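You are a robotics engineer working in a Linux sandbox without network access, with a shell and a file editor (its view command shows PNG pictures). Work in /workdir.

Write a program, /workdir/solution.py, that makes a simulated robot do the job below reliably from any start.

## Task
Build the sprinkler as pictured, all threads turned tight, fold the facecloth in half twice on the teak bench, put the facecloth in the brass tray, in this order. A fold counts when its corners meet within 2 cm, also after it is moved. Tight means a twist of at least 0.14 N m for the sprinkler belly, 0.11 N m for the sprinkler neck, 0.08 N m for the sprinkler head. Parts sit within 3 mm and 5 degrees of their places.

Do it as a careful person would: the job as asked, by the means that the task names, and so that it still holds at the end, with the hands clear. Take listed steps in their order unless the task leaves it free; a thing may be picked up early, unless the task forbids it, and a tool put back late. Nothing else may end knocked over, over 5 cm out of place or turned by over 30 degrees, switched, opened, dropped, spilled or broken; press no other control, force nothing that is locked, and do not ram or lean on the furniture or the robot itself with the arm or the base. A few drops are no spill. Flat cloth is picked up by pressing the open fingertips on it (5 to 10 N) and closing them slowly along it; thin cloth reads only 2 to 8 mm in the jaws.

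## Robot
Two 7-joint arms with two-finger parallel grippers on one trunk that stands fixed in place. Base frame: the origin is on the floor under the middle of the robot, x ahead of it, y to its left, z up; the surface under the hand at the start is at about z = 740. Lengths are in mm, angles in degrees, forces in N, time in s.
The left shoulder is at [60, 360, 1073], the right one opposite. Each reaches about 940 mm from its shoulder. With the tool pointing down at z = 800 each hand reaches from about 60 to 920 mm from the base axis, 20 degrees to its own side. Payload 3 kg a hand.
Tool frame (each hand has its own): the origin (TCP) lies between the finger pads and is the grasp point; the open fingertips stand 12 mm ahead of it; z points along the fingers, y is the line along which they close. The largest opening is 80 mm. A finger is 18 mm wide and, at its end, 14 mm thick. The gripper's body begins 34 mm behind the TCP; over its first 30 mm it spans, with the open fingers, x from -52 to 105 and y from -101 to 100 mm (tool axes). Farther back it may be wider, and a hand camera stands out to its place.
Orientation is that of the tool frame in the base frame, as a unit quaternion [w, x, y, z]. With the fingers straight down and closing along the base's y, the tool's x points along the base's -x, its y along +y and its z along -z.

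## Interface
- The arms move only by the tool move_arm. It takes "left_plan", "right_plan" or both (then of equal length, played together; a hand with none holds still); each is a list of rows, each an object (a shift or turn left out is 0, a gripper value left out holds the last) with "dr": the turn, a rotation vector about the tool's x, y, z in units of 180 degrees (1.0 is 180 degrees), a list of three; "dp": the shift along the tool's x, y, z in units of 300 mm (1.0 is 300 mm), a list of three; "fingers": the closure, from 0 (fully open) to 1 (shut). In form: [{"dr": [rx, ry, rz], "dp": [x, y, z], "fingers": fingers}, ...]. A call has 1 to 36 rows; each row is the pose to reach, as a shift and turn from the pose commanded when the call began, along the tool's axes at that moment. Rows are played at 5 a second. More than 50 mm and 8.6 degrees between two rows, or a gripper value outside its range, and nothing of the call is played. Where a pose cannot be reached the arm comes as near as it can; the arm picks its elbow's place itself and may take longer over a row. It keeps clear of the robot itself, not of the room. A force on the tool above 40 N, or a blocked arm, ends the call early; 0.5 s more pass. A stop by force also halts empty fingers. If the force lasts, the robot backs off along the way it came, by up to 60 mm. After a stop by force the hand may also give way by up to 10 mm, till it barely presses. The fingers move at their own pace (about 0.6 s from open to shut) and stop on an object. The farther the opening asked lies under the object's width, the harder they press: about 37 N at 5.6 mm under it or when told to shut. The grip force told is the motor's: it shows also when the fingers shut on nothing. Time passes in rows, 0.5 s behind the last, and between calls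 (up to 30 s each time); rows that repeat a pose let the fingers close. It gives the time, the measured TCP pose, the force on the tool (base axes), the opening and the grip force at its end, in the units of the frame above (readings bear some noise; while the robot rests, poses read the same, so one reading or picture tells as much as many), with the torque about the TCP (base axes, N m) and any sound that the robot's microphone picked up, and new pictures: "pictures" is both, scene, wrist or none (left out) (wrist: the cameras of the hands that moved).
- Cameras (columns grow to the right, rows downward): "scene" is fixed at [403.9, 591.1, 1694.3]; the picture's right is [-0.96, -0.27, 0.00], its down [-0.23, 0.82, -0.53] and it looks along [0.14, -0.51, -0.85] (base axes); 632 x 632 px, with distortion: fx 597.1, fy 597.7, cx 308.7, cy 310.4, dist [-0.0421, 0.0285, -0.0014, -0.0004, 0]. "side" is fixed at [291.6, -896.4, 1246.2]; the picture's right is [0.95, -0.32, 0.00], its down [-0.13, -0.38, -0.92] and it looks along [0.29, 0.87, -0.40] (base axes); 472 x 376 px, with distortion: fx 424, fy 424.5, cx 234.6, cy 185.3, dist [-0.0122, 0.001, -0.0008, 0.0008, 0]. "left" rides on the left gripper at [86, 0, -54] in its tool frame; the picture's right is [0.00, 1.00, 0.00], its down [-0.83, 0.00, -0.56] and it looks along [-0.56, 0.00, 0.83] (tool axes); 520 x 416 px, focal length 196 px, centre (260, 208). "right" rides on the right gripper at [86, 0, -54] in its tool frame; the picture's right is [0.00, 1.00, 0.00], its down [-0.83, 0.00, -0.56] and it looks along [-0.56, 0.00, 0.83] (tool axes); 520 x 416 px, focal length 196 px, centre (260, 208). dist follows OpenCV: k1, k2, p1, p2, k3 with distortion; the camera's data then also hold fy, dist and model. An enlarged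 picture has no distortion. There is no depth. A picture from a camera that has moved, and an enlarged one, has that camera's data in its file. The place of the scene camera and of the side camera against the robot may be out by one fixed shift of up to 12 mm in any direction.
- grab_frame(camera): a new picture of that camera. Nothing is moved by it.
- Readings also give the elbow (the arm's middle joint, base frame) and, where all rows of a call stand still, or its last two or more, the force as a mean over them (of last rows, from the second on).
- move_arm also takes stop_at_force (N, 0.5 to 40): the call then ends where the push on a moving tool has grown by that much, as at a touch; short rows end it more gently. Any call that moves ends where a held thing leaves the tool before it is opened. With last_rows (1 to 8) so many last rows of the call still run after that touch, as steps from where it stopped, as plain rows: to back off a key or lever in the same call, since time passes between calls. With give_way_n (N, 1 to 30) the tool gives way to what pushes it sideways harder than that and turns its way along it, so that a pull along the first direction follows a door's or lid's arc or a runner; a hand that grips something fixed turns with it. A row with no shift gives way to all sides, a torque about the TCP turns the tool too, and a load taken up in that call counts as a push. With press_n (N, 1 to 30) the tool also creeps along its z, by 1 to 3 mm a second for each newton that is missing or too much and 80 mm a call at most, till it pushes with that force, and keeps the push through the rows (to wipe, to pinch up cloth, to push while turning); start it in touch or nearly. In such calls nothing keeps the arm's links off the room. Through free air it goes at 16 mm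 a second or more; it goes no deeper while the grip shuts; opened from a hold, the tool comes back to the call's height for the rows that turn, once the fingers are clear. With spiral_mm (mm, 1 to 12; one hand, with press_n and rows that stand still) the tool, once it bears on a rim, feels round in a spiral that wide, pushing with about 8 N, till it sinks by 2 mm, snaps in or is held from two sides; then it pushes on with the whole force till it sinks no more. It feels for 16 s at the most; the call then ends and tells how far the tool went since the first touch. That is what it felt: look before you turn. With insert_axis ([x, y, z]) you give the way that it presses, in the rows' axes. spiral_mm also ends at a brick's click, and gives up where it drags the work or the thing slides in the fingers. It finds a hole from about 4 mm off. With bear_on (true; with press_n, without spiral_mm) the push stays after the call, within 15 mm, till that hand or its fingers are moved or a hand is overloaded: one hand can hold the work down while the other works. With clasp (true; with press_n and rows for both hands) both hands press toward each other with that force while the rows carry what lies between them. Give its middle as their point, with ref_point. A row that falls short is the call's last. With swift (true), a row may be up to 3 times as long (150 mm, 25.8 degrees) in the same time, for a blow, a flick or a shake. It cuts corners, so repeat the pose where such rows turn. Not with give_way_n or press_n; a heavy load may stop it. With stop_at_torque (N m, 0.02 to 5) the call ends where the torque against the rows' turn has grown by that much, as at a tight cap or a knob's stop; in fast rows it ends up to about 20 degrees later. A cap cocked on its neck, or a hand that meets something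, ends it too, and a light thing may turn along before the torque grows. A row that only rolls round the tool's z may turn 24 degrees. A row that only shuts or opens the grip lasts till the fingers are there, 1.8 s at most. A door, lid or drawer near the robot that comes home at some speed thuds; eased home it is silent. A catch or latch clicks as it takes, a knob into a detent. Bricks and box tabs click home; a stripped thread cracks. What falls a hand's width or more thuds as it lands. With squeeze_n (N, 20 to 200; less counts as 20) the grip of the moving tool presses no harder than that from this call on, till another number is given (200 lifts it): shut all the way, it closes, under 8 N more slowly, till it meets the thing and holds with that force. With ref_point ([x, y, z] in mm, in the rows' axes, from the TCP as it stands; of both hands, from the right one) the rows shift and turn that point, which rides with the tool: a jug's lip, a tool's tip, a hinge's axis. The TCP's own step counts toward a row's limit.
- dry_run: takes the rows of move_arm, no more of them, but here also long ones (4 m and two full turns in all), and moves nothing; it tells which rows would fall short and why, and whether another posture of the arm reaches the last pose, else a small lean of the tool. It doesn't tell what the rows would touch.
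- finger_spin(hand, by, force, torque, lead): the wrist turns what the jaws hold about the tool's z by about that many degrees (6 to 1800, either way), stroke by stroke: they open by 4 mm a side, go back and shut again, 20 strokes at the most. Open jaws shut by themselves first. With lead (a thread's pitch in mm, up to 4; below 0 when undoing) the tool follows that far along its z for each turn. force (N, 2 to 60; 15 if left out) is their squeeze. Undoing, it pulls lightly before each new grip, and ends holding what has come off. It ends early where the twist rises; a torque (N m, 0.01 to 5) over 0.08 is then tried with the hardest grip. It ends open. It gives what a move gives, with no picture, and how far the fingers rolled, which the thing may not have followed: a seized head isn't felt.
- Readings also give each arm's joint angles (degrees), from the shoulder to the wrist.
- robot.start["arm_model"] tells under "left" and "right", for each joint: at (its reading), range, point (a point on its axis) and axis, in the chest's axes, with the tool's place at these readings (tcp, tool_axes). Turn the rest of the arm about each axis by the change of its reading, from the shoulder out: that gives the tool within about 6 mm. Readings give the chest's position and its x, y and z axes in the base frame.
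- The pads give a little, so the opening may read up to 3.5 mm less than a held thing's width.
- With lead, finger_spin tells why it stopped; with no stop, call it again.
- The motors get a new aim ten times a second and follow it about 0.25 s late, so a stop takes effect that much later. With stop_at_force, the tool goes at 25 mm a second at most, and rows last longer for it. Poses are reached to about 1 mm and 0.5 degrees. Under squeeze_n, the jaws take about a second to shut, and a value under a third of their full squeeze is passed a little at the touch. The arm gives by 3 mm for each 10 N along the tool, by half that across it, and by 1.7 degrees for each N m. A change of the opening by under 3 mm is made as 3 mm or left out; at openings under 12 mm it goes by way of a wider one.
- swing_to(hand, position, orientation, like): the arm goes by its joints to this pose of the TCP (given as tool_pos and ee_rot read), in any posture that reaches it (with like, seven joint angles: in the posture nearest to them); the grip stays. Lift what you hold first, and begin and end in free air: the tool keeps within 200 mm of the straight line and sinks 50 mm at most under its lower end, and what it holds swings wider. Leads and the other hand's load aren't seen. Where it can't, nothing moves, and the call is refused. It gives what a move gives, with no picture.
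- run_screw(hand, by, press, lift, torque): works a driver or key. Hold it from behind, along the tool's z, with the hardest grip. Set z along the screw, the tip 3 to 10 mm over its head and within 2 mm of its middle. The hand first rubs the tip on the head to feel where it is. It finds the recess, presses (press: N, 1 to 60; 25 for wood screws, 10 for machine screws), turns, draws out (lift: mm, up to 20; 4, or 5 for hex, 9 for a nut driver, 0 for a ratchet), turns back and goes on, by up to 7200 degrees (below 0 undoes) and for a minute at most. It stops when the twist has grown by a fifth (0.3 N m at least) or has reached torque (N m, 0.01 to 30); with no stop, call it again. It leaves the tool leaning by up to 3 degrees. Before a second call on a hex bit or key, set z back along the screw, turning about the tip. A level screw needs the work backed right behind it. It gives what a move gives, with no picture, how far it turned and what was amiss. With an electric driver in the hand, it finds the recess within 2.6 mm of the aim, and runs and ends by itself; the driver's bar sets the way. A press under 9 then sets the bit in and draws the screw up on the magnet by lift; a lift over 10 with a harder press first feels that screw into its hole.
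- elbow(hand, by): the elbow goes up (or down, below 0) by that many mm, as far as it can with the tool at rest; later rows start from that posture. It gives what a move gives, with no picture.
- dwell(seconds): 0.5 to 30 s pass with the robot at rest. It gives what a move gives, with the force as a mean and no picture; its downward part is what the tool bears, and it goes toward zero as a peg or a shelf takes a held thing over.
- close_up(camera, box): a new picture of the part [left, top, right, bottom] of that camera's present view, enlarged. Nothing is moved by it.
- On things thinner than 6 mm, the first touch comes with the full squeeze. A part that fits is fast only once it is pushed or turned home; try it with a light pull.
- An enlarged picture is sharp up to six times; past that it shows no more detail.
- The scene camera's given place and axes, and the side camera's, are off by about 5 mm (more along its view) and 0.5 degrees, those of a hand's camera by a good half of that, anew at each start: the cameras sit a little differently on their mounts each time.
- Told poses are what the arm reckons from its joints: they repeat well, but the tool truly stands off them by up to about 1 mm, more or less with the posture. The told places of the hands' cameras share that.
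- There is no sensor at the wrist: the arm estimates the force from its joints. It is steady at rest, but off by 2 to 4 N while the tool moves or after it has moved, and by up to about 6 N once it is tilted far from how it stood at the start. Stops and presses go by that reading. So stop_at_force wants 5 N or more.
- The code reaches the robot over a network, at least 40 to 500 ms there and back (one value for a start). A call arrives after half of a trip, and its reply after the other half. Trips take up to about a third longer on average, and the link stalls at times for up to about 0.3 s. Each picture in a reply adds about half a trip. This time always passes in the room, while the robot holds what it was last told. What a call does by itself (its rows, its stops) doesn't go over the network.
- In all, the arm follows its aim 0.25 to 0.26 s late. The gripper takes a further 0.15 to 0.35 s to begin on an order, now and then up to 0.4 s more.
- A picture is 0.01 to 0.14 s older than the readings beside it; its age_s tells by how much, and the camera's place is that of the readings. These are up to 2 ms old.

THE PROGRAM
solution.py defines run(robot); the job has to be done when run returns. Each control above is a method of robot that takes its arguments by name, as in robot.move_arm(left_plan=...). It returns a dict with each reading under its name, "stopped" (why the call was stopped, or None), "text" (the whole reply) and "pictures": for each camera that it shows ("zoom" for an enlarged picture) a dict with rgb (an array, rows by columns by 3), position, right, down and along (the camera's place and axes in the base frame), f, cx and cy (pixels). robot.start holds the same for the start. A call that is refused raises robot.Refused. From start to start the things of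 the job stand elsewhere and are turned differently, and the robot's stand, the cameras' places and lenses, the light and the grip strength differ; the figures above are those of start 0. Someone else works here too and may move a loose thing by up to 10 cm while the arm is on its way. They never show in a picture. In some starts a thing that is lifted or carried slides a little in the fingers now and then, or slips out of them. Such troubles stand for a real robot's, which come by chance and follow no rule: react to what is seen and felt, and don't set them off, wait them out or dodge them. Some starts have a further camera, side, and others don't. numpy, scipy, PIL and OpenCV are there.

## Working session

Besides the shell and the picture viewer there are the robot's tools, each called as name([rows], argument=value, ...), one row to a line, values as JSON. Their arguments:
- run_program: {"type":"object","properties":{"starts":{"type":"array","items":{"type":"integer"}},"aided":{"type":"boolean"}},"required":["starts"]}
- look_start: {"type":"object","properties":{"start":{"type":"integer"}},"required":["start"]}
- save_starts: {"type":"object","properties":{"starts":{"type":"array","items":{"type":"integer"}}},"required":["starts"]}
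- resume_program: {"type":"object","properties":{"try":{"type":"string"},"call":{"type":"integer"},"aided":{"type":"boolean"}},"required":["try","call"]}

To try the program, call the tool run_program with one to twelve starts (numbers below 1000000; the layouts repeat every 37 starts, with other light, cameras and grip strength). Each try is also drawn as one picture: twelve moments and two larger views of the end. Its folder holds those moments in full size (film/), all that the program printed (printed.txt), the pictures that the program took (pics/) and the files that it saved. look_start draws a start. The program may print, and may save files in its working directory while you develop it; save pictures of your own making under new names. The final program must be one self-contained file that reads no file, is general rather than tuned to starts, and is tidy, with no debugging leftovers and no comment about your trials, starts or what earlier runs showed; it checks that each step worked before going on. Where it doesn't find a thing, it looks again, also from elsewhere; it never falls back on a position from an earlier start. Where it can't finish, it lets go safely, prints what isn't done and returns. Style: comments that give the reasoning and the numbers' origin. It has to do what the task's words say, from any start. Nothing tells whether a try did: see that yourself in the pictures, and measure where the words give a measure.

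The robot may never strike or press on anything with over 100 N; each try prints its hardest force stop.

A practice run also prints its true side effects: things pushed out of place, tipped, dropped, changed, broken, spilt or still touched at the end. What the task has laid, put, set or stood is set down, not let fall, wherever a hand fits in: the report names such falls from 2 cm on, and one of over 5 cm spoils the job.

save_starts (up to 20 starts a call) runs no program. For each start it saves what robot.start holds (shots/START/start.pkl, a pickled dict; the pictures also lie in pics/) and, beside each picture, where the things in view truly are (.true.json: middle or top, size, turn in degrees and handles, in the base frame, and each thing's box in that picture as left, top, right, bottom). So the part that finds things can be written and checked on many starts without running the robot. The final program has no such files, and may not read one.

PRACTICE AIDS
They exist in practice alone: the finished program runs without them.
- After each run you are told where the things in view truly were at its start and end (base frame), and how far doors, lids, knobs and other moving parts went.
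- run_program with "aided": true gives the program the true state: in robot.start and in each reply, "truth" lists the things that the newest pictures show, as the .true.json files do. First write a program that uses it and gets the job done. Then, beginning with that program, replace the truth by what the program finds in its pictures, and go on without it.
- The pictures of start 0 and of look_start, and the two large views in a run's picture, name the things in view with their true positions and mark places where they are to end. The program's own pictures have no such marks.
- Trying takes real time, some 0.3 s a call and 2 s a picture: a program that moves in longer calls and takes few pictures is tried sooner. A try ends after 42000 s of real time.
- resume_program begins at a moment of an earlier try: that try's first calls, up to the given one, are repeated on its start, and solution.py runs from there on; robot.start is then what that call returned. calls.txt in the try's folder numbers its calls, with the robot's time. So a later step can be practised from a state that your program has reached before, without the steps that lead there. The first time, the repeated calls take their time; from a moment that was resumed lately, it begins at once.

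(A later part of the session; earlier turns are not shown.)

```bash
cd /workdir && sed -n 262,318p src/75_fold.py && cat src/70_cloth.py src/90_run.py
```

```text
        check(depth.max() > 8, 'it lay out of reach')
        # Held off its middle, the cloth hangs with one corner lower than the rest.
        inner = points[depth >= min(32, 0.8 * depth.max())]
        for k, opening in enumerate((40, 40, 50, 60)):
            spot = inner[(inner @ heading(TRAIL_YAW + 180 + 40 * ((self.attempt + k + 1) % 3 - 1))).argmax()]
            yaw = 70 - 45 * ((self.attempt + k) % 3)
            self.go('right', leaned('right', pose_at(spot + UP * 170, yaw)))
            if self.pinch('right', pose_at(spot, yaw), yaw + 90, TOPMOST._replace(opening=opening)):
                return
        raise Mishap('the pinches missed it')

    def draw_out(self):
        """Takes the cloth up and draws it down along the trail line. Returns whether it is held by a corner."""
        arms, line = self.arms, self.trail_line()
        corner = self.pick_up()
        # With the held corner pointing the way, the opposite one hangs behind and comes down flat.
        yaw = np.clip(wrap(arms.pose('right')[3] + line.yaw + 10 - corner.way - 40) + 40, -85, 170) if corner else 55
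        arms.move('right', pose_at(line.at(-130, 0, 520), yaw), stride=25, turn=6)
        # That corner hangs some 460 mm down. It touches at a slant and is drawn on, lest it tuck under.
        arms.move('right', *[leaned('right', pose_at(line.at(along, 0, height), yaw)) for along, height in (
            (-110, 490), (60, 415), (230, 330), (350, 250), (410, 190))], stride=20)
        check(self.holds('right'), 'it slipped from the hand')
        if not corner:
            arms.move('right', leaned('right', pose_at(line.at(470, 50, 90), yaw)), stride=20)
            probe('drawn', line)
            self.let_go()
            self.free_corner = (None, 45)
        return bool(corner)

    def take_diagonal(self):
        """The left hand takes the corner that trails."""
        arms, line = self.arms, self.trail_line()
        arms.raise_elbow('right')
        # The left hand comes in low and leaning back, under the right elbow.
        self.go('left', leaned('left', pose_at(line.at(0, -220, 200), line.yaw), 20), WIDE_OPEN)
        arms.move('left', leaned('left', pose_at(line.at(0, -20, 190), line.yaw), 20))
        corner = self.corner_near('left', line.at(70, 30), 150, line.yaw + 180 + np.arange(-70, 71, 5))
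        log('  trailing', (corner.tip - line.start) @ line.axes.T, corner.way - line.yaw - 180, corner.clear, 'yaw', arms.pose('right')[3])
        probe('trail', line)
        check(corner.clear > 0.5, 'no corner trailed')
        # It is next taken up by this corner, or dropped afresh, lest one fold lead to another.
        self.free_corner = (corner.tip, 60 * (self.attempt % 3 < 2))
        check(norm((arms.pose('right')[:3] - corner.tip)[:2]) > 335, 'it did not hang by a corner')
        check(self.take_corner('left', corner, (-45, -45, -80)), 'the pinches missed the trailing corner')
        self.free_corner = (corner.tip, 0)

    def both(self, edge, span, *stations, lean_above=190):
        """Ways for both hands, a span apart along an edge, through (across, height) stations."""
        ways = {hand: [] for hand in HANDS}
        for across, height in stations:
            half = np.sqrt(span ** 2 - np.ptp(height * self.hang) ** 2) / 2
            for hand, side, share in zip(HANDS, (-1, 1), self.hang):
                point = edge.at(edge.length / 2 + side * half, across, height * share)
                pose = pose_at(point, edge.yaw + 90 * (side + 1))
                # Held high, the left hand leans back to keep out of the right arm's way.
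                ways[hand].append(leaned(hand, pose, 18 * (hand == 'left' and height > lean_above)))
        return ways


# ---------------------------------------------------------------- the facecloth in pictures
CLOTH_LONG, CLOTH_SHORT, CLOTH_THICK = 397.0, 280.0, 5.0  # measured from pictures
HEM_HUE = np.array([-0.22, 0.33])

Corner = namedtuple('Corner', 'tip way clear')  # `way` is the bearing that the tip points along


def cloth_measure(view):
    """Above 0 on the cloth, pink or white; below 0 on teak, brass, the floor and the green table."""
    red, blue = tint(view).transpose(2, 0, 1)
    return np.clip(np.minimum(blue - 0.22 - 0.55 * np.maximum(red + 0.1, 0), red + 0.36) / 0.035, -1, 1)


def pink_measure(view):
    """Above 0 on the pink alone, even against the red floor; 0 where glare leaves no hue."""
    red, blue = view.hue.transpose(2, 0, 1)
    pink = np.clip(np.minimum(red + blue - 0.28, 2 * blue + 0.25) / 0.12, -1, 1)
    return np.where(view.rgb[..., 0] > 250, np.maximum(pink, 0), pink)


def largest_patch(mask):
    labels = ndimage.label(ndimage.binary_opening(mask, iterations=2))[0]
    return labels == np.bincount(labels.ravel(), minlength=2)[1:].argmax() + 1


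def wedge(first, last, size):
    """Weights, on a grid of 1.5 mm, just inside and just outside the angle between two bearings."""
    near = Chart([-45] * 2, [46] * 2, 1.5).points(0.0)
    outside = (near @ np.transpose([heading(first - 90), heading(last + 90)])).max(-1)
    weight = np.abs(outside) * np.exp(-0.5 * ((outside / 3.5) ** 2 + (norm(near) / size) ** 2))
    return [np.float32(part / part.sum()) for part in (weight * (outside < 0), weight * (outside > 0))]


def find_corner(view, chart, allowed, ways, white=0.0):
    """The clearest right angle in the outline of cloth that lies flat on the bench.

    `white` is the weight given to a white hem in the corner: a fold can look like a corner too.
    """
    level = BENCH + CLOTH_THICK / 2
    drawn = chart.draw([view], cloth_measure, level)
    hem = chart.draw([view], lambda view: likeness(tint(view), HEM_HUE), level)
    corners = []
    for way in ways:
        inner, outer = wedge(way + 135, way + 225, 22)
        clear = cv2.filter2D(drawn, -1, (inner - outer) / 2)
        score = allowed * (clear + white * cv2.filter2D(hem, -1, inner)) / (1 + white / 2)
        i, j = np.unravel_index(score.argmax(), score.shape)
        corners.append(Corner(np.array([chart.x[i], chart.y[j], BENCH]), way, score[i, j]))
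    return max(corners, key=lambda corner: corner.clear)


class Edge:
    """A straight edge on the bench, with axes along it, across it to its right, and up."""

    def __init__(self, start, end):
        self.start, self.length = at_height(start, BENCH), norm((end - start)[:2])
        self.yaw = bearing(end - start)
        self.axes = np.array([heading(self.yaw), heading(self.yaw - 90), UP])

    def at(self, along, across, height=0.0):
        return self.start + np.stack(np.broadcast_arrays(along, across, height), -1) @ self.axes


def stripe_shown(view, corner):
    """How much white shows in the middle of the long edge that runs off to a corner's left.

    The stripe ends there, unless another part of the cloth lies over it.
    """
    edge = Edge(corner.tip, corner.tip + heading(corner.way + 135))
    pixels = view.project(edge.at(*np.mgrid[155:235, -45:-2], CLOTH_THICK))
    return (sample(np.float32(likeness(tint(view), HEM_HUE)), pixels) * view.shows(pixels)).mean()


def measure_piece(view, edge, length, width, height):
    """The four corners of the folded cloth that lies along an edge, if it fills them and is smooth.

    The corners come as (along, across): both on the edge's own side, then both on the other.
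    """
    along, across = np.mgrid[-50:length + 50:1.0, -50:width + 50:1.0]
    pixels = view.project(edge.at(along, across, height))
    cloth = sample(np.float32(cloth_measure(view)), pixels) * view.shows(pixels) > 0
    # Past the bench's edge the robot's grey foot may show; it has the hem's hue but is darker.
    red = sample(view.rgb[..., 0].copy(), pixels)
    cloth = largest_patch(cloth & (red > 0.62 * np.percentile(red * cloth, 80)))
    check(cloth.sum() > length * width / 2, 'it was not where it had been laid')
    cells = np.c_[along[cloth], across[cloth]]
    corners = []
    for way in np.array([(-1, -1), (1, -1), (-1, 1), (1, 1)]):
        # Each corner is where the two edges near it meet; its very tip may be round.
        outward = cells * way
        near = outward[(outward > outward[outward.sum(1).argmax()] - 45).all(1)]
        corners.append(np.percentile(near, 99, axis=0) * way)
    corners = np.array(corners)
    # Over a smooth top the shading changes by under 3 % in a mm; at a flap's edge, by over 6 %.
    # The white stripe across the cloth's middle is left out.
    shading = np.hypot(*np.gradient(cv2.GaussianBlur(sample(view.light, pixels), (0, 0), 1.5)))
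    inside = ndimage.distance_transform_edt(ndimage.binary_fill_holes(cloth)) > 35
    inside &= np.abs(along - CLOTH_LONG / 2) > 30
    check(inside.any(), 'it had rolled up')
    rough = np.percentile(shading[inside], 99)
    full = len(cells) / max(cv2.contourArea(np.float32(corners[[0, 1, 3, 2]])), 1)
    log('  piece', corners, full, 'L', corners[[1, 3], 0] - corners[[0, 2], 0], 'W', corners[2:, 1] - corners[:2, 1], 'rough', rough * 100)
    probe('piece', edge)
    check(full > 0.93 and rough < 0.045, 'a part of it had turned over')
    return corners


# ---------------------------------------------------------------- the job
def leave_off(arms, let_go):
    """Ends with nothing in the hands and with the hands clear, as far as the arms can still move."""
    for _ in range(3):
        try:
            return let_go()
        except Mishap as mishap:
            print(f'Letting go: {mishap}.')
    for hand in HANDS:  # the plain way: down till what is held bears on something, open, and up
        with contextlib.suppress(Mishap):
            if arms.reply[hand + '_finger_force'] > 5:
                arms.feel(hand, at_height(arms.pose(hand), BENCH + 25))
                arms.grip([hand], WIDE_OPEN)
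            arms.rise(hand, OVER_ALL)


def run(robot):
    arms = Arms(robot)
    eyes = Eyes(arms)
    builder = Builder(arms, eyes)
    if not builder.build():
        # The steps have to be taken in their order, so the cloth stays as it lies.
        leave_off(arms, builder.free_the_hand)
        missing = ', '.join(step.shape.name for step in STEPS[builder.built:])
        print(f'Not done: the sprinkler (it lacks: {missing}), folding the facecloth, putting it in the tray.')
        return
    folder = Folder(arms, eyes, builder.room)
    folded = folder.fold()
    leave_off(arms, folder.let_go)
    print('Done.' if folded else 'The sprinkler is built. Not done: folding the facecloth, putting it in the tray.')
```

```bash
cd /workdir && cat src/55_scout.py src/65_build.py
```

```text
# ---------------------------------------------------------------- looking at the sprinkler
OVERVIEW = pose_at((430, 280, 1090), pitch=15)  # shows the bench from the tray to the wall
# From the board's middle: x, y and the pitch at which the fingers hide none of the parts.
SURVEY = ((-15, -140, 15), (-100, 0, 5), (-15, 140, 15), (-60, 280, 10))
# Yaw from the arm's heading, pitch and distance. Seen from opposite sides, a camera's errors
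# cancel; to measure those errors takes two distances as well.
STUDY = ((85, -10, 130), (-30, -10, 130), (-145, -10, 130))
HUNT = ((85, -10, 250), (-30, -10, 250), (-145, -10, 250))
CALIBRATION = ((90, 0, 120), (10, 0, 220), (-70, 0, 120), (-145, 0, 190))
SURE, LIKELY = 0.3, 0.25  # fitted parts score 0.4 to 0.7, and fits to the wrong thing under 0.25


class Scout:
    """Finds the sprinkler's parts with the left hand's camera and keeps the room up to date."""

    def __init__(self, arms, eyes):
        self.arms, self.eyes = arms, eyes
        self.room = None
        self.calibrated = False
        self.last_seen = {}  # where to look first for a part that goes missing

    def survey(self, built, started, attempt):
        """Looks the bench over for the foot, with the parts that are on it, and the loose parts."""
        aside = heading(137 * attempt) * min(25 * attempt, 50)  # each time from other places
        self.arms.rise('left', OVER_ALL)
        self.arms.move('left', shifted(OVERVIEW, aside), opening=WIDE_OPEN)
        self.arms.raise_elbow('left')
        wholes = [self.eyes.whole('left')]
        board = find_board(wholes)
        # The parts start on the board or just beside it. Later they may be anywhere up to the wall.
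        area = Oblong(board.centre + [-20, 90 * bool(attempt), 0], 0, (480, 700) if attempt else (420, 420))
        views = []
        for x, y, pitch in SURVEY[:4 if attempt else 3]:
            spot = np.maximum(board.centre + [x, y, 0] + aside, [350, 0, 1040])
            self.arms.move('left', pose_at(spot, pitch=pitch))
            if not views:  # from here the tray shows best
                wholes.append(self.eyes.whole('left'))
            views.append(self.eyes.closer('left', area.corners(), tiles=2))
        if not self.calibrated:
            self.find_parts(wholes, views, area, [[FOOT]])
            self.calibrate()
            for view in wholes + views:
                view.remount(self.eyes.mount['left'])
        loose = [step.shape for step in STEPS[built + started:]]
        # A small shape fits inside a large thing, so the large ones are found first.
        self.find_parts(wholes, views, area, [[STACKS[built + started]]] + [
            [shape] for shape in loose if shape.reach > 30] + [[s for s in loose if s.reach <= 30]])

    def remember(self):
        if self.room:
            self.last_seen.update({name: part.centre for name, part in self.room.parts.items()})

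    def find_parts(self, wholes, views, area, groups):
        self.remember()
        self.room = Room(Layout(wholes + views), self.arms.chain)
        search = Search(views, self.room.layout)
        log('  layout', self.room.layout.front, self.room.layout.wall)
        for shapes in groups:
            while shapes:
                part, sure = search.find(shapes, area.centre, np.r_[area.half + 30, 0], count=3)
                log('  found', part, sure)
                if sure < LIKELY:
                    break
                self.room.parts[part.shape.name] = part
                search.explain(part)
                shapes = [shape for shape in shapes if shape is not part.shape]
        if 'foot' not in self.room.parts:
            raise Mishap('the foot was not seen')

    def viewpoint(self, part, yaw, pitch, distance):
        """The pose nearest to the one asked for that is free and points the fingers at the part."""
        points = self.room.obstacles()
        choices = itertools.product(range(-60, 61, 20), (0, 15, 30, 45), (0, 40, 80, 130, 190))
        for turn, lean, more in sorted(choices, key=lambda c: abs(c[0]) + c[1] + c[2] / 3):
            pose = pose_at(part.centre, arm_heading('left', part.centre) + yaw + turn, pitch + lean)
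            pose = backed(pose, distance + more)
            if (in_reach('left', pose) and self.room.gap(pose, WIDE_OPEN, points) > 25
                    and self.room.route(stance(self.arms, 'left'), pose, WIDE_OPEN)):
                return pose
        raise Mishap(f'there was no place to see the {part.shape.name} from')

    def look_round(self, part, looks, margin=18):
        """Enlarged pictures of a part from several sides."""
        straighten(self.arms, self.room, 'left')
        wound = self.arms.pose('left')[3] - arm_heading('left', part.centre)
        views = []
        for look in looks[::1 if abs(looks[0][0] - wound) < abs(looks[-1][0] - wound) else -1]:
            travel(self.arms, self.room, 'left', self.viewpoint(part, *look), WIDE_OPEN)
            self.arms.raise_elbow('left')
            views.append(self.eyes.closer('left', part.envelope(margin)))
        return views

    def calibrate(self):
        """Measures how the camera sits on the hand, with the foot on the board as the mark."""
        foot = self.room.parts['foot']
        # The other parts are not known yet, so the hand keeps over the tallest.
        views = self.look_round(foot, CALIBRATION)
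        mount = np.zeros(6)
        foot = align(views, stack_at(foot.centre, 0), (6, 6, 0, 0), (12, 8, 6, 4, 3, 2, 1.5, 1, 0.7, 0.7), mount)
        log('  mount', mount[:3], np.degrees(mount[3:]), foot, edge_support(views, foot))
        if min(edge_support([view], foot) for view in views) < 0.45:
            raise Mishap('the foot did not stay put while it was looked at')
        self.eyes.mount['left'], self.calibrated = mount, True

    def seek(self, guess, looks, reach, least):
        """Looks for a part within reach of a guess. Returns whether it was found with that sureness."""
        name = guess.shape.name
        search = Search(self.look_round(guess, looks, reach), self.room.layout)
        for other in self.room.others(name):
            search.explain(other)
        part, sure = search.find([guess.shape], guess.centre, np.array([reach, reach, 0]),
                                 count=1 + reach // 50, known=[guess])
        log('  study' if reach < 50 else '  hunt', part, sure)
        if sure > least:
            self.room.parts[name] = part
        return sure > least

    def hunt(self, shape):
        """Looks for a missing part patch by patch, first where it was last seen. Returns if it was found."""
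        parts, middle = self.room.parts, self.room.layout.board.centre
        last = at_height(self.last_seen.get(shape.name, middle), middle[2])
        patches = [middle + [x, y, 0] for x in (-110, 110) for y in (-110, 110, 330)]
        for place in sorted([last, *patches], key=lambda place: norm(place - last)):
            with contextlib.suppress(Mishap):  # the hand may not get round a patch by the wall
                if (self.seek(Part(shape, place + UP * shape.height / 2), HUNT, 130, LIKELY)
                        and self.seek(parts[shape.name], STUDY, 22, SURE)):
                    return True
        return False

    def study(self, shape):
        """Looks closely at a loose part and returns it as it now lies."""
        name, parts = shape.name, self.room.parts
        self.remember()
        check(name in parts and self.seek(parts[name], STUDY, 22, SURE) or self.hunt(shape), f'the {name} was not seen')
        straighten(self.arms, self.room, 'left', 80)
        return parts[name]

    def locate_stack(self, views, counts):
        """The foot with any of so many parts on it, as these pictures show it."""
        def support(stack):
            return min(edge_support([view], stack) for view in views)

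        stack = max((align(views, stack_at(self.room.parts['foot'].centre, count), (8, 8, 0.5, 0),
                           windows=(12, 9, 6, 4, 3, 2, 1.5, 1, 0.7)) for count in counts), key=support)
        log('  stack', stack, stack.shape.height, [edge_support([v], stack) for v in views])
        check(support(stack) > SURE, 'the foot was not where it had been')
        return stack

    def inspect(self, built):
        """Looks at the next step's seat. Returns its part, or None if that is not there."""
        step = STEPS[built]
        whole = stack_at(self.room.parts['foot'].centre, built + 1)
        views = self.look_round(whole, STUDY)
        stack = self.locate_stack(views, (built, built + 1))
        self.room.parts['foot'] = stack_at(stack.centre, built + 1)
        seated = stack.at(step.seat + step.shape.height / 2)
        fits = [align(views, Part(step.shape, seated + UP * rise), (1, 1, 2, 3), windows=(3, 2, 1.5, 1, 0.7))
                for rise in (0, 4, 8)]
        part = max(fits, key=lambda fit: edge_support(views, fit))
        log('  inspect', part, edge_support(views, part), part.centre - seated)
        return part if edge_support(views, part) > 0.3 else None


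# ---------------------------------------------------------------- building the sprinkler
STROKE = WOUND_UP - UNWOUND - 5
# The foot is loose on the board. A light push keeps it still while a thread runs in. It then
# slips round at about 0.013 N m for each newton, so the push sets the twist and also limits it.
LIGHT_PUSH, FIRM_PUSHES = 7, (15, 18, 21, 24)
# A part finds its seat from about 1.2 mm off, so these aims leave no gap between them.
NUDGES = [np.zeros(3)] + [heading(angle) * reach for reach, count in ((1.4, 6), (2.8, 12))
                          for angle in np.arange(count) * 360 / count]
STAND_ASIDE = pose_at((450, -450, OVER_ALL))  # where the right hand waits
CROWDED = 125  # nearer to the foot than this, the hand's body may not fit in beside the stack


class Builder:
    """Builds the sprinkler on its foot with the left hand."""

    def __init__(self, arms, eyes):
        self.arms, self.eyes = arms, eyes
        self.scout = Scout(arms, eyes)
        self.built = 0  # steps that are done
        self.started = False  # whether the next step's part has got onto its seat
        self.held = None  # the part in the hand as it lay when it was taken, and the grip

    @property
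    def room(self):
        return self.scout.room

    def build(self):
        """Returns whether the sprinkler is complete."""
        mishaps = []  # how many steps were done at each
        while mishaps.count(self.built) < 8:
            try:
                self.free_the_hand()
                self.arms.rise('right', OVER_ALL)
                self.arms.move('right', STAND_ASIDE)
                self.scout.survey(self.built, self.started, len(mishaps))
                while self.built < len(STEPS):
                    self.add(STEPS[self.built])
                self.arms.rise('left', OVER_ALL)
                return True
            except Mishap as mishap:
                print(f'Sprinkler: {mishap}.')
                mishaps.append(self.built)
        return False

    def add(self, step):
        if self.started:
            part = self.on_its_seat(step)
            self.take(part, top_grip(part, step, arm_heading('left', part.centre) + WOUND_UP))
        else:
            if self.built < 3:
                self.clear_round_the_foot()
            self.take(*self.ready(step))
            self.insert(step)
        if step.thread:
            self.screw(step)
        else:
            self.arms.roll('left', 20, press_n=LIGHT_PUSH)  # a little turn lets it slip home
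        self.let_go()
        part = self.on_its_seat(step)
        if abs(part.at(0)[2] - BOARD_TOP - step.seat) > 2.5 or part.tilt > 4:
            raise Mishap(f'the {step.shape.name} is not home')
        self.built, self.started = self.built + 1, False

    def on_its_seat(self, step):
        part = self.scout.inspect(self.built)
        if part is None:
            self.started = False
            raise Mishap(f'the {step.shape.name} is not on its seat')
        return part

    def ready(self, step):
        """Gets a part to stand upright where it can be taken from above. Returns it and that grip."""
        name = step.shape.name
        for _ in range(7):
            part = self.scout.study(step.shape)
            grip = plan_top_grip(self.arms, self.room, part, step) if part.tilt < 6 else None
            if grip:
                return part, grip
            if not self.shift(part, step):  # clear the nearest neighbour away
                gaps = {other.shape: norm(other.surface() - part.centre).min() for other in self.room.others(name)}
                near = sorted((shape for shape in gaps if shape.name != 'foot' and gaps[shape] < CROWDED), key=gaps.get)
                check(any(self.shift(self.scout.study(shape)) for shape in near),
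                      f'there was no way to take the {name}')
        raise Mishap(f'the {name} would not stand up')

    def shift(self, part, step=None):
        """Sets a part down in the open; for a step, nearer upright. Returns whether there was a way."""
        plan = (step and part.tilt >= 6 and plan_move(self.arms, self.room, part, tippings(part, step))
                or plan_move(self.arms, self.room, part, carryings(part)))
        log('  move', plan)
        if plan:
            self.take(part, plan[0])
            self.set_down(plan[1])
        return bool(plan)

    def clear_round_the_foot(self):
        """Moves the last parts off, where the hand could not get at them beside the tall neck."""
        for step in STEPS[3:]:
            part = self.room.parts.get(step.shape.name)
            if part and norm((part.centre - self.room.parts['foot'].centre)[:2]) < CROWDED:
                self.shift(self.scout.study(step.shape), step)

    def take(self, part, grip):
        """Grips a part, if it is still where it was seen."""
        arms, name, pose = self.arms, part.shape.name, grip.pose
        lookout, hover = hover_over(part, pose)
        travel(arms, self.room, 'left', lookout, WIDE_OPEN)
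        view = self.eyes.closer('left', part.envelope(8))
        again = align([view], part, (1, 1, 0.5, 1), windows=(1.5, 1, 0.7))
        log('  check', name, again.centre - part.centre, edge_support([view], again))
        if edge_support([view], again) < 0.3 or norm(again.centre - part.centre) > 2.5:
            raise Mishap(f'the {name} has moved')
        arms.grip(['left'], grip.opening)
        if arms.feel('left', hover, pose) and norm((arms.pose('left') - pose)[:3]) > 2.5:
            raise Mishap(f'the hand touched something on its way to the {name}')
        arms.grip(['left'], 0)
        self.held = (part, grip._replace(pose=arms.pose('left')))
        log('  took', name, arms.width('left'), grip.width, (arms.pose('left') - pose))
        self.check_hold()

    def check_hold(self):
        part, grip = self.held
        # A part gripped askew, or at a flange, may go over onto a narrower piece.
        if not grip.width / 2 < self.arms.width('left') < grip.width + 5:
            raise Mishap(f'the {part.shape.name} is not properly in the hand')

    def load(self):
        part, grip = self.held
        return part.carried(grip.pose, self.arms.pose('left'))

    def set_down(self, place):
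        arms = self.arms
        travel(arms, self.room, 'left', shifted(place, UP * 20), load=self.load())
        self.check_hold()
        arms.feel('left', shifted(place, -UP * 3), stride=2)
        log('  set down', arms.pose('left') - place, arms.width('left'))
        arms.move('left', shifted(arms.pose('left'), UP * 1.0))
        part = self.load()
        self.room.parts[part.shape.name] = part
        self.let_go()

    def let_go(self):
        """Takes the push off, opens the jaws just enough, and draws them back off the part."""
        arms = self.arms
        arms.ease('left')
        if self.held:
            arms.open_slowly(['left'], max(self.held[1].opening, arms.width('left') + JAW_PLAY[-1]), 4)
        self.held = None
        pose = arms.pose('left')
        arms.move('left', backed(pose, 15), backed(pose, 55), stride=15)

    def free_the_hand(self):
        """After a mishap: sets down what is still held, and backs off."""
        arms = self.arms
        if self.held and not self.started:  # if it has fallen, it is looked for here first
            self.room.parts[self.held[0].shape.name] = self.load()
        if self.held and not self.started and arms.width('left') > 4:
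            grip = Grip(arms.pose('left'), arms.width('left'), arms.width('left') + JAW_PLAY[0])
            self.held = (self.load(), grip)
            place = plan_set_down(self.room, stance(arms, 'left'), *self.held, grip.pose[4])
            if place is None:  # from high up, with the arm unwound, the next go may find some
                arms.rise('left', OVER_ALL)
                straighten(arms, self.room, 'left', 0)
                raise Mishap('there was no room to set the part down')
            self.set_down(place)
        elif self.held or arms.pose('left')[2] < 1000:
            self.let_go()

    def foot_of_load(self, step):
        """Where the bottom of the upright part in the hand is, counted from the TCP."""
        pose = self.arms.pose('left')
        fingers = axes_of(pose)[:, 2]
        meant = Part(step.shape, pose[:3] + fingers * (step.top_grip[0] - step.shape.height / 2), -fingers)
        views = [self.eyes.closer('left', meant.envelope(14))]
        # It may have slid toward the tips.
        fits = [align(views, Part(step.shape, meant.centre + fingers * slid, -fingers),
                      (0.7, 0.7, 3, 2), windows=(4, 3, 2, 1.5, 1, 0.7)) for slid in (0, 5, 10, 15)]
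        part = max(fits, key=lambda fit: edge_support(views, fit))
        log('  in hand', part.at(0) - meant.at(0), part.tilt, edge_support(views, part))
        if (edge_support(views, part) < SURE or part.tilt > 4
                or norm((part.centre - meant.centre)[:2]) > 3):
            raise Mishap(f'the {step.shape.name} has slipped askew in the hand')
        return part.at(0) - pose[:3]

    def insert(self, step):
        """Carries the held part over the stack and lowers it onto its seat."""
        arms, room, name = self.arms, self.room, step.shape.name
        stack = room.parts['foot']
        over = stack.at(stack.shape.height + step.top_grip[0] + 22)
        yaw = arm_heading('left', over) + WOUND_UP
        travel(arms, room, 'left', pose_at(over, yaw - 180), load=self.load())
        views = [self.eyes.closer('left', stack.envelope(10))]
        arms.move('left', pose_at(over, yaw))
        views.append(self.eyes.closer('left', stack.envelope(10)))
        self.check_hold()
        stack = self.scout.locate_stack(views, [self.built])
        offset = self.foot_of_load(step)
        seat = stack.at(step.seat + step.run)
        for nudge in NUDGES:
            aim = pose_at(seat + nudge - offset, yaw)
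            clear = stack.at(stack.shape.height + 5)[2] - offset[2]
            arms.settle('left', at_height(aim, clear))
            arms.feel('left', shifted(aim, -UP * 4), stride=2)
            log('  inserted', name, nudge[:2], arms.pose('left') - aim, arms.reply['left_contact_force'])
            if arms.pose('left')[2] < aim[2] + 3.8:  # on the rim, it would stand 8 mm or more too high
                break
            arms.move('left', at_height(arms.pose('left'), clear + 10))
            self.check_hold()
            again = self.foot_of_load(step)
            if abs(again[2] - offset[2]) > 2.5:  # it has slid since
                offset = again
        else:
            raise Mishap(f'the {name} did not go in')
        arms.ease('left')
        self.started = True
        del room.parts[name]
        room.parts['foot'] = stack_at(stack.centre, self.built + 1)

    def twist(self, **options):
        """Turns on in short steps and returns the mean torque, whose error changes with each move."""
        readings = []
        for _ in range(6):
            self.arms.roll('left', 7, **options)
            readings.append(self.arms.reply['left_ft_torque'][2])
        log('    twist', options, np.mean(readings), readings, self.arms.pose('left')[2], self.arms.width('left'))
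        return np.mean(readings)

    def wind_back(self, pose, width):
        """Opens the jaws round the part and turns them back for the next stroke."""
        arms = self.arms
        arms.ease('left')
        arms.grip(['left'], width + 16)
        # The pads may have slid down to a wider piece, which they would rub on their way round.
        arms.move('left', np.r_[pose[:3] + UP * 2, arms.pose('left')[3], 0, 0])
        arms.roll('left', arms.pose('left')[3] - pose[3])
        arms.move('left', pose)

    def screw(self, step):
        """Turns the held part in, stroke by stroke, till it bears the twist that the task asks for."""
        arms, thread, width = self.arms, step.thread, step.top_grip[1]
        home = at_height(arms.pose('left'), BOARD_TOP + step.seat + step.top_grip[0])
        strokes = int(np.ceil(thread.turns * 360 / STROKE))
        for left in range(strokes)[::-1]:
            arms.roll('left', STROKE, press_n=LIGHT_PUSH)
            log('    stroke', arms.pose('left') - home, arms.width('left'), arms.reply['left_ft_torque'][2])
            self.wind_back(shifted(home, UP * step.run * left / strokes), width)
            if left:
                arms.grip(['left'], 0)
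                self.check_hold()
        # What the torque reads with nothing in the jaws, over the same stretch of the turn.
        idle = np.mean([self.twist(), self.twist()])
        for push in FIRM_PUSHES:
            self.wind_back(home, width)
            arms.grip(['left'], 0)
            self.check_hold()
            for _ in range(3):
                if self.twist(press_n=push) - idle > thread.twist:
                    return
                if arms.pose('left')[2] < home[2] - 5:  # the pads have slid down the part
                    break
        raise Mishap(f'the {step.shape.name} did not come tight')
```

```bash
cd /workdir && cat src/50_room.py src/60_plan.py
```

```text
# ---------------------------------------------------------------- keeping clear
SHOULDER = {'left': np.array([60.0, 360.0, 1073.0]), 'right': np.array([60.0, -360.0, 1073.0])}
WRIST_BACK = 207.0  # from the TCP to the wrist's joint, by the arm's model
WOUND_UP, UNWOUND = 95.0, -150.0  # yaws, counted from the arm's heading, short of joint 7's ends


def arm_heading(hand, point):
    return bearing(point[:3] - SHOULDER[hand])


def in_reach(hand, pose):
    """A quick rule, drawn from dry runs, for the poses that an arm takes without changing posture."""
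    wrist = backed(pose, WRIST_BACK)[:3]
    return (300 < norm(wrist - SHOULDER[hand]) < 725
            and UNWOUND - 8 < pose[3] - arm_heading(hand, wrist) < WOUND_UP + 8)


def block_gap(pose, opening, points):
    """The least distance from the hand to these points."""
    blocks = hand_blocks(opening)
    local = ((points - pose[:3]) @ axes_of(pose))[:, None]
    local = local[norm(local[:, 0] - [0, 0, -50]) < 165]
    return norm(np.maximum(np.maximum(blocks[:, 0] - local, local - blocks[:, 1]), 0)).min(initial=40)


def block_corners(pose, opening):
    blocks = hand_blocks(opening)
    corners = blocks[:, list(itertools.product((0, 1), repeat=3)), [0, 1, 2]].reshape(-1, 3)
    return pose[:3] + corners @ axes_of(pose).T


Stance = namedtuple('Stance', 'hand pose joints')
Route = namedtuple('Route', 'ways end')


def stance(arms, hand):
    return Stance(hand, arms.pose(hand), arms.joints(hand))


class Room:
    """The things on the bench, for the hands and the arms to keep clear of."""

    def __init__(self, layout, chains):
        self.layout, self.chains = layout, chains
        self.solids = layout.solids()
        self.parts = {}  # by name; the foot stands for all that is built on it

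    def others(self, name):
        return [part for key, part in self.parts.items() if key != name]

    def obstacles(self, but=None):
        return np.vstack([self.solids] + [part.surface() for part in self.others(but)])

    def ball_gap(self, centres, radii, points):
        """The least distance from these balls to the points, the wall and the ground."""
        gaps = [spatial.distance.cdist(centres, points).min(1), self.layout.wall - centres[:, 1],
                centres[:, 2] - self.layout.floor(centres)]
        return (np.min(gaps, axis=0) - radii).min()

    def gap(self, pose, opening, points, load=None):
        """The hand's least distance to the points and the wall; below 0 if it is too low."""
        corners = block_corners(pose, opening)
        if (corners[:, 2] < self.layout.floor(corners) + 1).any():
            return -1.0
        gaps = [block_gap(pose, opening, points), self.layout.wall - 10 - corners[:, 1].max()]
        if load:
            gaps.append(self.ball_gap(load.centre[None], load.shape.reach, points))
        return min(gaps)

    def lets_in(self, hand, pose, opening, points, margin):
        """Whether the hand can come to this pose both from above and along its fingers."""
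        way = [pose, *(backed(pose, d) for d in (20, 45, 70)),
               *(shifted(start, UP * d) for start in (pose, backed(pose, 60)) for d in (30, 70, 120))]
        return all(in_reach(hand, stage) for stage in way) and all(
            self.gap(stage, opening, points) >= margin for stage in way)

    def trace(self, start, ways, points):
        """The stance after these waypoints, if the joints get there and the links stay clear."""
        chain = self.chains[start.hand]
        postures = chain.track(start.joints, steps_through([start.pose, *ways], turn=12))
        # An arm that is nearer than 15 mm to something already may at least move away.
        margin = min(15, self.ball_gap(*chain.balls(start.joints), points) - 3)
        if postures and all(self.ball_gap(*chain.balls(q), points) > margin for q in postures[::-1]):
            return Stance(start.hand, ways[-1], postures[-1])
        return None

    def route(self, start, goal, opening, load=None):
        """The lowest way up, across and down to a pose that is clear, or None."""
        points = self.obstacles(load and load.shape.name)

        def crossings():
            for z in start.pose[2] + np.arange(0, 330, 30):
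                first, last = at_height(start.pose, z), at_height(goal, max(z, goal[2]))
                upright = [np.r_[pose[:4], 0, 0] for pose in (first, last)]
                for ways in ([first, last], [first, *upright, last]):
                    if all(self.gap(pose, opening, points, load and load.carried(start.pose, pose)) > 18
                           for pose in steps_through(ways, stride=25, turn=12)):
                        yield ways

        for ways in itertools.islice(crossings(), 5):
            end = self.trace(start, [*ways, goal], points)
            if end:
                return Route(ways, end)
        return None


def straighten(arms, room, hand, beyond=50):
    """Move by move the shoulder's joints wind up against each other; this undoes it in time."""
    if np.abs(arms.joints(hand)[[0, 2]]).max() > beyond:
        # Here the upper arm stands upright, so those joints turn back without moving the hand.
        travel(arms, room, hand, pose_at(SHOULDER[hand] + [530, 0, 20]))
        arms.unwind(hand)
        log('  unwound', arms.joints(hand), arms.pose(hand))


OVER_ALL = 1060.0  # a height at which the hand is clear of the finished sprinkler and the leaflet
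LOOSE_TOP = BOARD_TOP + NECK.height + 30  # under this the TCP may meet a thing that was moved


def travel(arms, room, hand, goal, opening=None, load=None):
    """Takes the hand up, across and down to a pose."""
    widest = max(arms.width(hand), opening or 0)
    route = room.route(stance(arms, hand), goal, widest, load)
    for z in (BENCH, OVER_ALL):  # with the elbow up, or from high above, there may be a way
        if not route:
            arms.rise(hand, z)
            arms.raise_elbow(hand)
            route = room.route(stance(arms, hand), goal, widest, load)
    check(route, 'there was no clear way')
    first, *ways = route.ways
    if first[2] > arms.pose(hand)[2] + 1:
        arms.move(hand, first)
    arms.move(hand, *ways, at_height(goal, np.clip(LOOSE_TOP, goal[2], ways[-1][2])), opening=opening)
    if arms.pose(hand)[2] > goal[2] + 2 and arms.feel(hand, goal):
        raise Mishap('something was in the way')


# ---------------------------------------------------------------- planning grips
Grip = namedtuple('Grip', 'pose width opening')
JAW_PLAY = (14.0, 7.0)  # how much wider than a part the jaws come down round it: wished for, least
MARGINS = (12.0, 5.0, 1.5)  # gaps to other things, likewise
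LITTLE_DROP = 6.0  # how far over the ground a part may be let go, where the hand gets no lower


def hover_over(part, pose):
    """Where the hand stops for a last look before a grip, and where it turns in along its fingers."""
    depth = ((pose[:3] - part.surface()) @ axes_of(pose)[:, 2]).max()
    hover = backed(pose, max(depth + 25, 45))
    return shifted(hover, UP * 30), hover


def approach(arms, room, part, grip):
    """The left arm's stance at a grip, or None if it cannot get there."""
    lookout, hover = hover_over(part, grip.pose)
    route = room.route(stance(arms, 'left'), lookout, WIDE_OPEN)
    end = route and room.trace(route.end, [hover, grip.pose], room.obstacles())
    return end if end and arms.reaches('left', *route.ways, hover, grip.pose) else None


def top_grip(part, step, yaw):
    height, width = step.top_grip
    return Grip(pose_at(part.at(height), yaw), width, width + JAW_PLAY[0])


def plan_top_grip(arms, room, part, step):
    """The grip that takes an upright part from straight above, or None."""
    points = room.obstacles(part.shape.name)
    yaws = arm_heading('left', part.centre) + np.arange(UNWOUND, WOUND_UP, 7)
    for margin in MARGINS:
        for yaw in sorted(yaws, key=lambda yaw: abs(yaw - arms.pose('left')[3])):
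            grip = top_grip(part, step, yaw)
            if (room.lets_in('left', grip.pose, grip.opening, points, margin)
                    and approach(arms, room, part, grip)):
                return grip
    return None


def clearance(part, pose, opening):
    """How far the hand is over the level that the part would rest on."""
    bottom = part.centre[2] - part.shape.centre_height(part.axis)
    return block_corners(pose, opening)[:, 2].min() - bottom


def grips(part, heights, yaws, pitches):
    """The side grips that neither the part nor the ground is in the way of, each with a cost.

    The part may be a little aside of the pads' middle, or ahead of it, toward the tips.
    """
    surface = part.surface()
    for height, yaw, pitch, aside, ahead in itertools.product(
            heights, yaws, pitches, (-9, -6, 0, 6, 9), (0, 4, 7, 9)):
        pose = pose_at(part.at(height), yaw, pitch)
        pose[:3] -= axes_of(pose) @ [aside, 0, ahead]
        x, y, z = ((surface - pose[:3]) @ axes_of(pose)).T
        width = 2 * np.abs(y[(np.abs(x) < 10) & (np.abs(z) < 13)]).max(initial=0)
        grip = Grip(pose, width, width + JAW_PLAY[0])
        room_below = clearance(part, pose, grip.opening)
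        if (grip.opening <= WIDE_OPEN and room_below > 1 and in_reach('left', pose)
                and block_gap(pose, grip.opening, surface) > 1.5):
            yield grip, 0.0085 * abs(aside) ** 3 + 0.06 * ahead ** 2 - min(room_below, 5)


def cheapest_first(entries):
    return [entry[1:] for entry in sorted(entries, key=lambda entry: entry[0])]


def tippings(part, step):
    """Side grips, each with the pitch that tips the part toward upright; the most useful first.

    The hand's body allows 75 to 100 degrees of pitch just over the bench. A part let go within
    15 degrees of upright rocks onto its bottom; one that is tipped too far for that is laid on
    its side first, and one that stands on its head is at least tipped till it topples.
    """
    goals = [(0, 0), (8, 4), (15, 10)]  # tilt and cost
    goals += [(76, 28), (85, 30), (92, 34), (100, 40)] * int(part.tilt > 105)
    goals += [(112, 60), (125, 68)] * int(part.tilt > 165)
    on_end = min(part.tilt, 180 - part.tilt) < 8
    yaws = np.arange(-180, 120, 25) if on_end else bearing(part.axis) + np.arange(-360, 361, 180)
    found = []
    for grip, cost in grips(part, step.side_grips, yaws, range(-44, 66, 4)):
        yaw, pitch = grip.pose[3:5]
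        for goal, more in goals:
            then = pitch + np.sign(part.axis @ heading(yaw)) * (goal - part.tilt)
            tipped = np.r_[grip.pose[:4], then, 0]
            if goal < part.tilt and -60 <= then <= 70:
                room_below = clearance(part.carried(grip.pose, tipped), tipped, grip.opening)
                if room_below > 1.5 - LITTLE_DROP:
                    more += 0.05 * max(abs(pitch), abs(then)) - min(room_below, 5) + 12 * (room_below < 1.5)
                    found.append((cost + more, grip, then))
    return cheapest_first(found)


def carryings(part):
    """Grips from any side that just carry a hemmed-in part; those square to its axis first."""
    yaws = wrap(bearing(part.axis) + np.arange(0, 360, 15))
    if part.shape is COLLAR:  # gripped by its faces, it would stick on the finger inside its cup
        yaws = yaws[np.abs(heading(yaws + 90) @ part.axis) < 0.4]
    return cheapest_first(
        (cost + 0.1 * abs(grip.pose[4]) + 0.5 * grip.width, grip, grip.pose[4])
        for grip, cost in grips(part, [part.shape.height / 2], yaws, range(-42, 57, 7)))


def open_spots(room, part):
    """Level places to set a part down at, the most open first."""
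    layout = room.layout
    spots = Chart((layout.front + 90, layout.board.centre[1] - 100),
                  (layout.board.centre[0] + 160, layout.wall - 170), 35).points(BENCH).reshape(-1, 3)
    spots = spots[(np.abs(layout.board.outside(spots)) > part.shape.reach + 20)
                  & (layout.tray.outside(spots) > 60)]
    spots[:, 2] = layout.floor(spots)
    taken = np.array([other.centre for other in room.others(part.shape.name)])
    free = norm((spots[:, None] - taken)[..., :2]).min(1)
    stretch = np.abs(norm(spots - SHOULDER['left']) - 560)  # at 560 mm the wrist is freest
    merit = np.minimum(free, 190) - 0.3 * stretch + 0.3 * np.minimum(spots[:, 0] - layout.front, 200)
    return spots[free > 100][np.argsort(-merit[free > 100])]


def plan_set_down(room, start, part, grip, pitch):
    """A pose at this pitch that sets the part in the hand down in the open, or None."""
    points = room.obstacles(part.shape.name)
    # The wrist pitches best across the arm, and a lying part with its top to the left is the
    # easiest to stand up.
    turns = [-90, 90, -60, 60, -120, 0]
    axis = part.carried(grip.pose, pose_at(grip.pose[:3], 0, pitch)).axis
    if axis[2] < 0.5:
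        turns.sort(key=lambda turn: abs(wrap(bearing(axis) + turn - 90)))
    tries = 0
    for spot, turn in itertools.product(open_spots(room, part)[:24:2], turns):
        pose = pose_at(spot, arm_heading('left', spot) + turn, pitch)
        carried = part.carried(grip.pose, pose)
        room_below = clearance(carried, pose, grip.opening)
        drop = 4.5 - room_below if room_below < 1.5 else 0  # it is felt for down to 3 mm lower
        pose[:3] += spot + UP * (part.shape.centre_height(carried.axis) + drop) - carried.centre
        if room.lets_in('left', pose, grip.opening, points, MARGINS[0]):
            route = room.route(start, shifted(pose, UP * 20), grip.width, part)
            if route and room.trace(route.end, [pose, backed(pose, 55)], points):
                return pose
            tries += 1
            if tries > 10:
                break
    return None


def plan_move(arms, room, part, choices):
    """The first of these grips and pitches that there is room for, with a pose to set down from."""
    points = room.obstacles(part.shape.name)
    failed = []
    for play, (grip, pitch) in itertools.product(JAW_PLAY, choices):
        grip = grip._replace(opening=grip.width + play)
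        # Where the arm cannot make a grip, it cannot make one a few degrees from it either.
        angles = np.r_[grip.pose[3:5], pitch]
        if (any(np.abs(angles - other).max() < 7 for other in failed)
                or not room.lets_in('left', grip.pose, grip.opening, points, MARGINS[-1])):
            continue
        start = approach(arms, room, part, grip)
        place = plan_set_down(room, start, part, grip, pitch) if start else None
        if place is not None:
            return grip, place
        failed.append(angles)
    return None
```

```bash
cd /workdir && cat dev.py ef.py e29.py e21.py; cat tools/f5.py; ls runs | tail -30
```

```text
# ---- dev hooks
import builtins, pickle, time
SPY=None
def fmt(a):
    if isinstance(a,Part):
        t=SPY.truth.get(a.shape.name) if SPY else None
        e=' err%s/%d'%(fmt(a.at(SH0[a.shape.name].height/2)-t['centre']),t['tilt']) if t else ''
        return '%s%s t%.0f az%.0f%s'%(a.shape.name,fmt(a.centre.round()),a.tilt,bearing(a.axis),e)
    if isinstance(a,(np.ndarray,list,tuple)): return '['+' '.join(fmt(x) for x in a)+']'
    if isinstance(a,(float,np.floating)): return ('%.2f'%a if abs(a)<1 else '%.1f'%a).rstrip('0').rstrip('.')
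    return str(a)
SH0={s.name:s for s in (FOOT,BELLY,THIMBLE,NECK,COLLAR,HEAD)}
def log(*a):
    with open('log.txt','a') as f: builtins.print('%4.0f'%(SPY.t if SPY else 0),'#%d'%(SPY.n if SPY else 0),*map(fmt,a),file=f)
def print(*a):
    log('PRINT',*a); builtins.print(*a)
def extra(r):
    std=('time_s','left_','right_','chest','left joints','right joints','stops so far','head pan','hardest press')
    return [l[:200] for l in r['text'].split('\n') if not l.startswith(std)]
class Spy:
    def __init__(s,robot):
        global SPY; SPY=s
        s.robot=robot; s.start=robot.start; s.Refused=robot.Refused; s.truth={}; s.shots=[]; s.moves=[]; s.tag=''; s.t=0; s.n=0; s.w=80; s.note(robot.start)
    def note(s,r):
        s.t=r.get('time_s') or s.t; s.w={h:r.get(h+'_grip_width') for h in HANDS} if r.get('left_grip_width') is not None else s.w
        for t in r.get('truth') or []: s.truth[t['name'].split()[-1] if t['name']!='towel tray' else 'towel']=t
    def __getattr__(s,name):
        f=getattr(s.robot,name)
        def call(**kw):
            r=f(**kw); s.note(r); s.n+=1
            if name in('grab_frame','close_up'):
                for p in r['pictures'].values():
                    s.shots.append((s.n,{k:v for k,v in p.items() if k!='rgb'},dict(s.truth),s.w.get(kw['camera'],80)))
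            elif name!='dry_run':
                s.moves.append((s.n,name,kw,{k:v for k,v in r.items() if k not in('pictures','truth')}))
                e=[x for x in extra(r) if 'changed by as much' not in x and x.strip()]
                if e: log('   !',e)
            return r
        return call
    def dump(s): pickle.dump(s.shots,open('shots.pkl','wb')); pickle.dump(({k:v for k,v in s.start.items() if k!='pictures'},s.moves),open('moves.pkl','wb'))
def guarded(f):
    def run(robot):
        R=Spy(robot)
        try: f(R)
        except Exception:
            import traceback; log(traceback.format_exc())
        finally: R.dump()
    return run
def true_room(A,T):
    L=Layout.__new__(Layout); b=T['board']; t=T['tray']; l=T['leaflet']; B=T['bench']['top']
    L.board=Oblong(b['centre'],b['yaw']+90,BOARD_SIZE); L.tray=Oblong(t['centre'],t['yaw']+90,TRAY_SIZE)
    L.leaflet=Oblong(np.array(l['centre'])-83*heading(l['yaw']+90),l['yaw']+90,(30,420)); L.front=B[0]-399; L.wall=B[1]+650
    room=Room(L,A.chain); room.parts['foot']=stack_at(np.array(T['foot']['centre']),5)
    return room
def true_corners(tag='',camera='scene'):
    SPY.truth.pop('facecloth',None)
    for c in (camera,'right','left'):
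        SPY.grab_frame(camera=c)
        if 'facecloth' in SPY.truth: break
    t=SPY.truth['facecloth']; C=np.array(t['own_corners'],float)
    if tag: log(tag,C.round(),'open',t['lies_open'],'top',t['top_z'])
    return C
HEAPS=np.array([[704,-246,515,-354],[684,-247,483,-332],[725,-187,582,-333],[737,-280,624,-464],[649,-425,464,-555],[651,-269,481,-411],[630,-316,434,-398],[771,-332,567,-401],[662,-291,469,-396],[814,-305,614,-367],[679,-233,563,-405],[587,-252,380,-331],[612,-318,495,-483],[701,-219,527,-353],[646,-187,477,-335],[635,-211,490,-341],[603,-316,468,-459],[609,-222,429,-343],[666,-256,469,-328],[687,-291,504,-419],[729,-224,544,-341],[755,-194,563,-284],[718,-334,538,-450],[616,-169,452,-315],[733,-302,622,-501],[670,-261,484,-370],[592,-218,425,-359],[631,-246,483,-403],[731,-375,546,-491],[688,-211,517,-330],[621,-198,430,-288],[665,-201,556,-398],[627,-328,454,-451],[684,-203,540,-345],[735,-326,571,-472],[774,-217,584,-333],[764,-239,589,-365]])
def layout_index(C): return int(norm(HEAPS-np.r_[C[1][:2],C[3][:2]]).argmin())
def probe(tag,o):
    if tag=='tray':
        t=SPY.truth.get('tray')
        if t: log('   tray err',(o.centre-t['centre'])[:2],wrap(2*(o.yaw-t['yaw']-90))/2)
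        return
    if tag=='oblique':
        F,pad=o; F.eyes.closer('left',pad.at([-20,60],[[-20],[60]],[[[0]],[[40]]]).reshape(-1,3)); return
    if tag=='done': log('DONE'); return after(*o)
    if tag in('tail','piece','corner','trail','third') and 'facecloth' in SPY.truth: C=np.array(SPY.truth['facecloth']['own_corners'],float)
    else:
        try: C=true_corners('','scene' if tag in('stretched','steep') else 'right')
        except KeyError: return
    if tag=='corner': k=norm(C-o.tip).argmin(); log('   corner',o.tip[:2],o.way,o.clear,'T',k,(C[k]-o.tip).round()); return
    d=spatial.distance.squareform(spatial.distance.pdist(C[:,:2])); t=SPY.truth['facecloth']
    log('   T',tag,((C-o.start)@o.axes.T).round(),'max',d.max().round(),'open',t['lies_open'],'top',t['top_z']-BENCH)
def after(F,pad): pass
def dev_folder(R):
    A=Arms(R); E=Eyes(A); T=dict(R.truth)
    if 'leaflet' not in T: T['leaflet']=dict(centre=[T['board']['centre'][0]+400,T['board']['centre'][1],0],yaw=-90)
    room=true_room(A,T); foot=room.parts['foot']=stack_at(np.array(T['foot']['centre']),0)
    views=[]; spot=at_height(foot.centre+[-60,150,0],1040); b=bearing(foot.centre-spot)
    for d in (-25,25):
        A.move('left',pose_at(spot,b+d)); views.append(E.closer('left',foot.envelope(18)))
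    m=np.zeros(6); align(views,foot,(0,0,0,0),(12,8,6,4,3,2,1.5,1,0.7,0.7),m); E.mount['left']=m
    return Folder(A,E,room)
def attempts(F,n,rest=lambda F,span:F.put_in_tray(F.fold_across(F.fold_lengthwise(span)))):
    for _ in range(n):
        try: rest(F,F.spread_out()); log('DONE'); return True
        except Mishap as m: print('Facecloth:',m)
        finally: F.attempt+=1
run=guarded(run)
@guarded
def run(R):
    F=dev_folder(R); n=0
    for F.attempt in range(9):
        try:
            F.put_in_tray(F.fold_across(F.fold_lengthwise(F.spread_out()))); log('DONE'); n+=1
        except Mishap as m: print('Facecloth:',m)
        if n==3 or SPY.t>1700: break
    F.let_go()
# f5.py RUN...: per cycle, layers relative to the bottom one after fold 1, fold 2 and the carry
import sys,glob,re,numpy as np
from scipy.spatial.distance import pdist
def arr(s): return np.array([float(x) if x not in('-','') else 0 for x in re.sub(r'[\[\]]','',s).split(' ')])
f=lambda v:'(%3.0f,%3.0f)'%tuple(v[:2])
ALL=[]
for run in sys.argv[1:]:
  for d in sorted(glob.glob(f'/workdir/runs/{run}_start*')):
    order=None; cur=None; var=''
    for l in open(d+'/log.txt'):
        m=re.match(r'\s*(\d+) #(\d+)\s+(.*)',l)
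        if not m: continue
        n,t=m[2],m[3]
        if t.startswith('VARIANT'): var=t.split()[1]
        if t.startswith('T tail'):
            C=arr(re.search(r'\[\[.*\]\]',t)[0]).reshape(4,3); low=np.argsort(C[:,2])[:2]; a,b=low[np.argsort(C[low,0])]; order=[a,a^1,b^1,b]; cur=dict(tag=f'{d.split("start")[1]}#{n}',g=var+('A' if a in(0,3) else 'B'),P=[],w=[],O=[],end='')
        elif t.startswith('piece') and cur: cur['O'].append(arr(re.search(r'\[\[.*?\]\]',t)[0]).reshape(4,2))
        elif t.startswith('pinched right') and ' q6 ' in t and cur: cur['w'].append(t.split()[t.split().index('w')+1])
        elif t.startswith('T piece') and cur:
            if not cur['P']: ALL.append(cur)
            cur['P'].append(arr(re.search(r'\[\[.*\]\]',t)[0]).reshape(4,3)[order])
        elif cur and t.startswith(('DONE','PRINT')): cur['end']=t.replace('PRINT Facecloth: ','')[:18]; cur=None
if __name__=='__main__':
  for c in sorted(ALL,key=lambda c:c['g']):
    P=c['P']; s=f"{c['g']} {c['tag']:7s} {f(P[0][1]-P[0][0])}{f(P[0][2]-P[0][3])}"
    for k in (2,3,4):
        if len(P)>k or (k==2 and len(P)==2): Q=P[min(k,len(P)-1)]; s+=' |'+''.join(f(q-Q[0]) for q in Q[1:])+' %2.0f'%pdist(Q[:,:2]).max()
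    print(s,*c['w'],c['end'])
059_start9
060_start12
060_start18
060_start24
060_start25
060_start31
060_start34
060_start39
060_start4
060_start42
060_start48
060_start60
060_start9
061_start12
061_start18
061_start34
062_start31
063_start31
064_start1
064_start13
064_start14
064_start15
064_start16
064_start21
064_start26
064_start32
064_start33
064_start6
064_start7
064_start8
```

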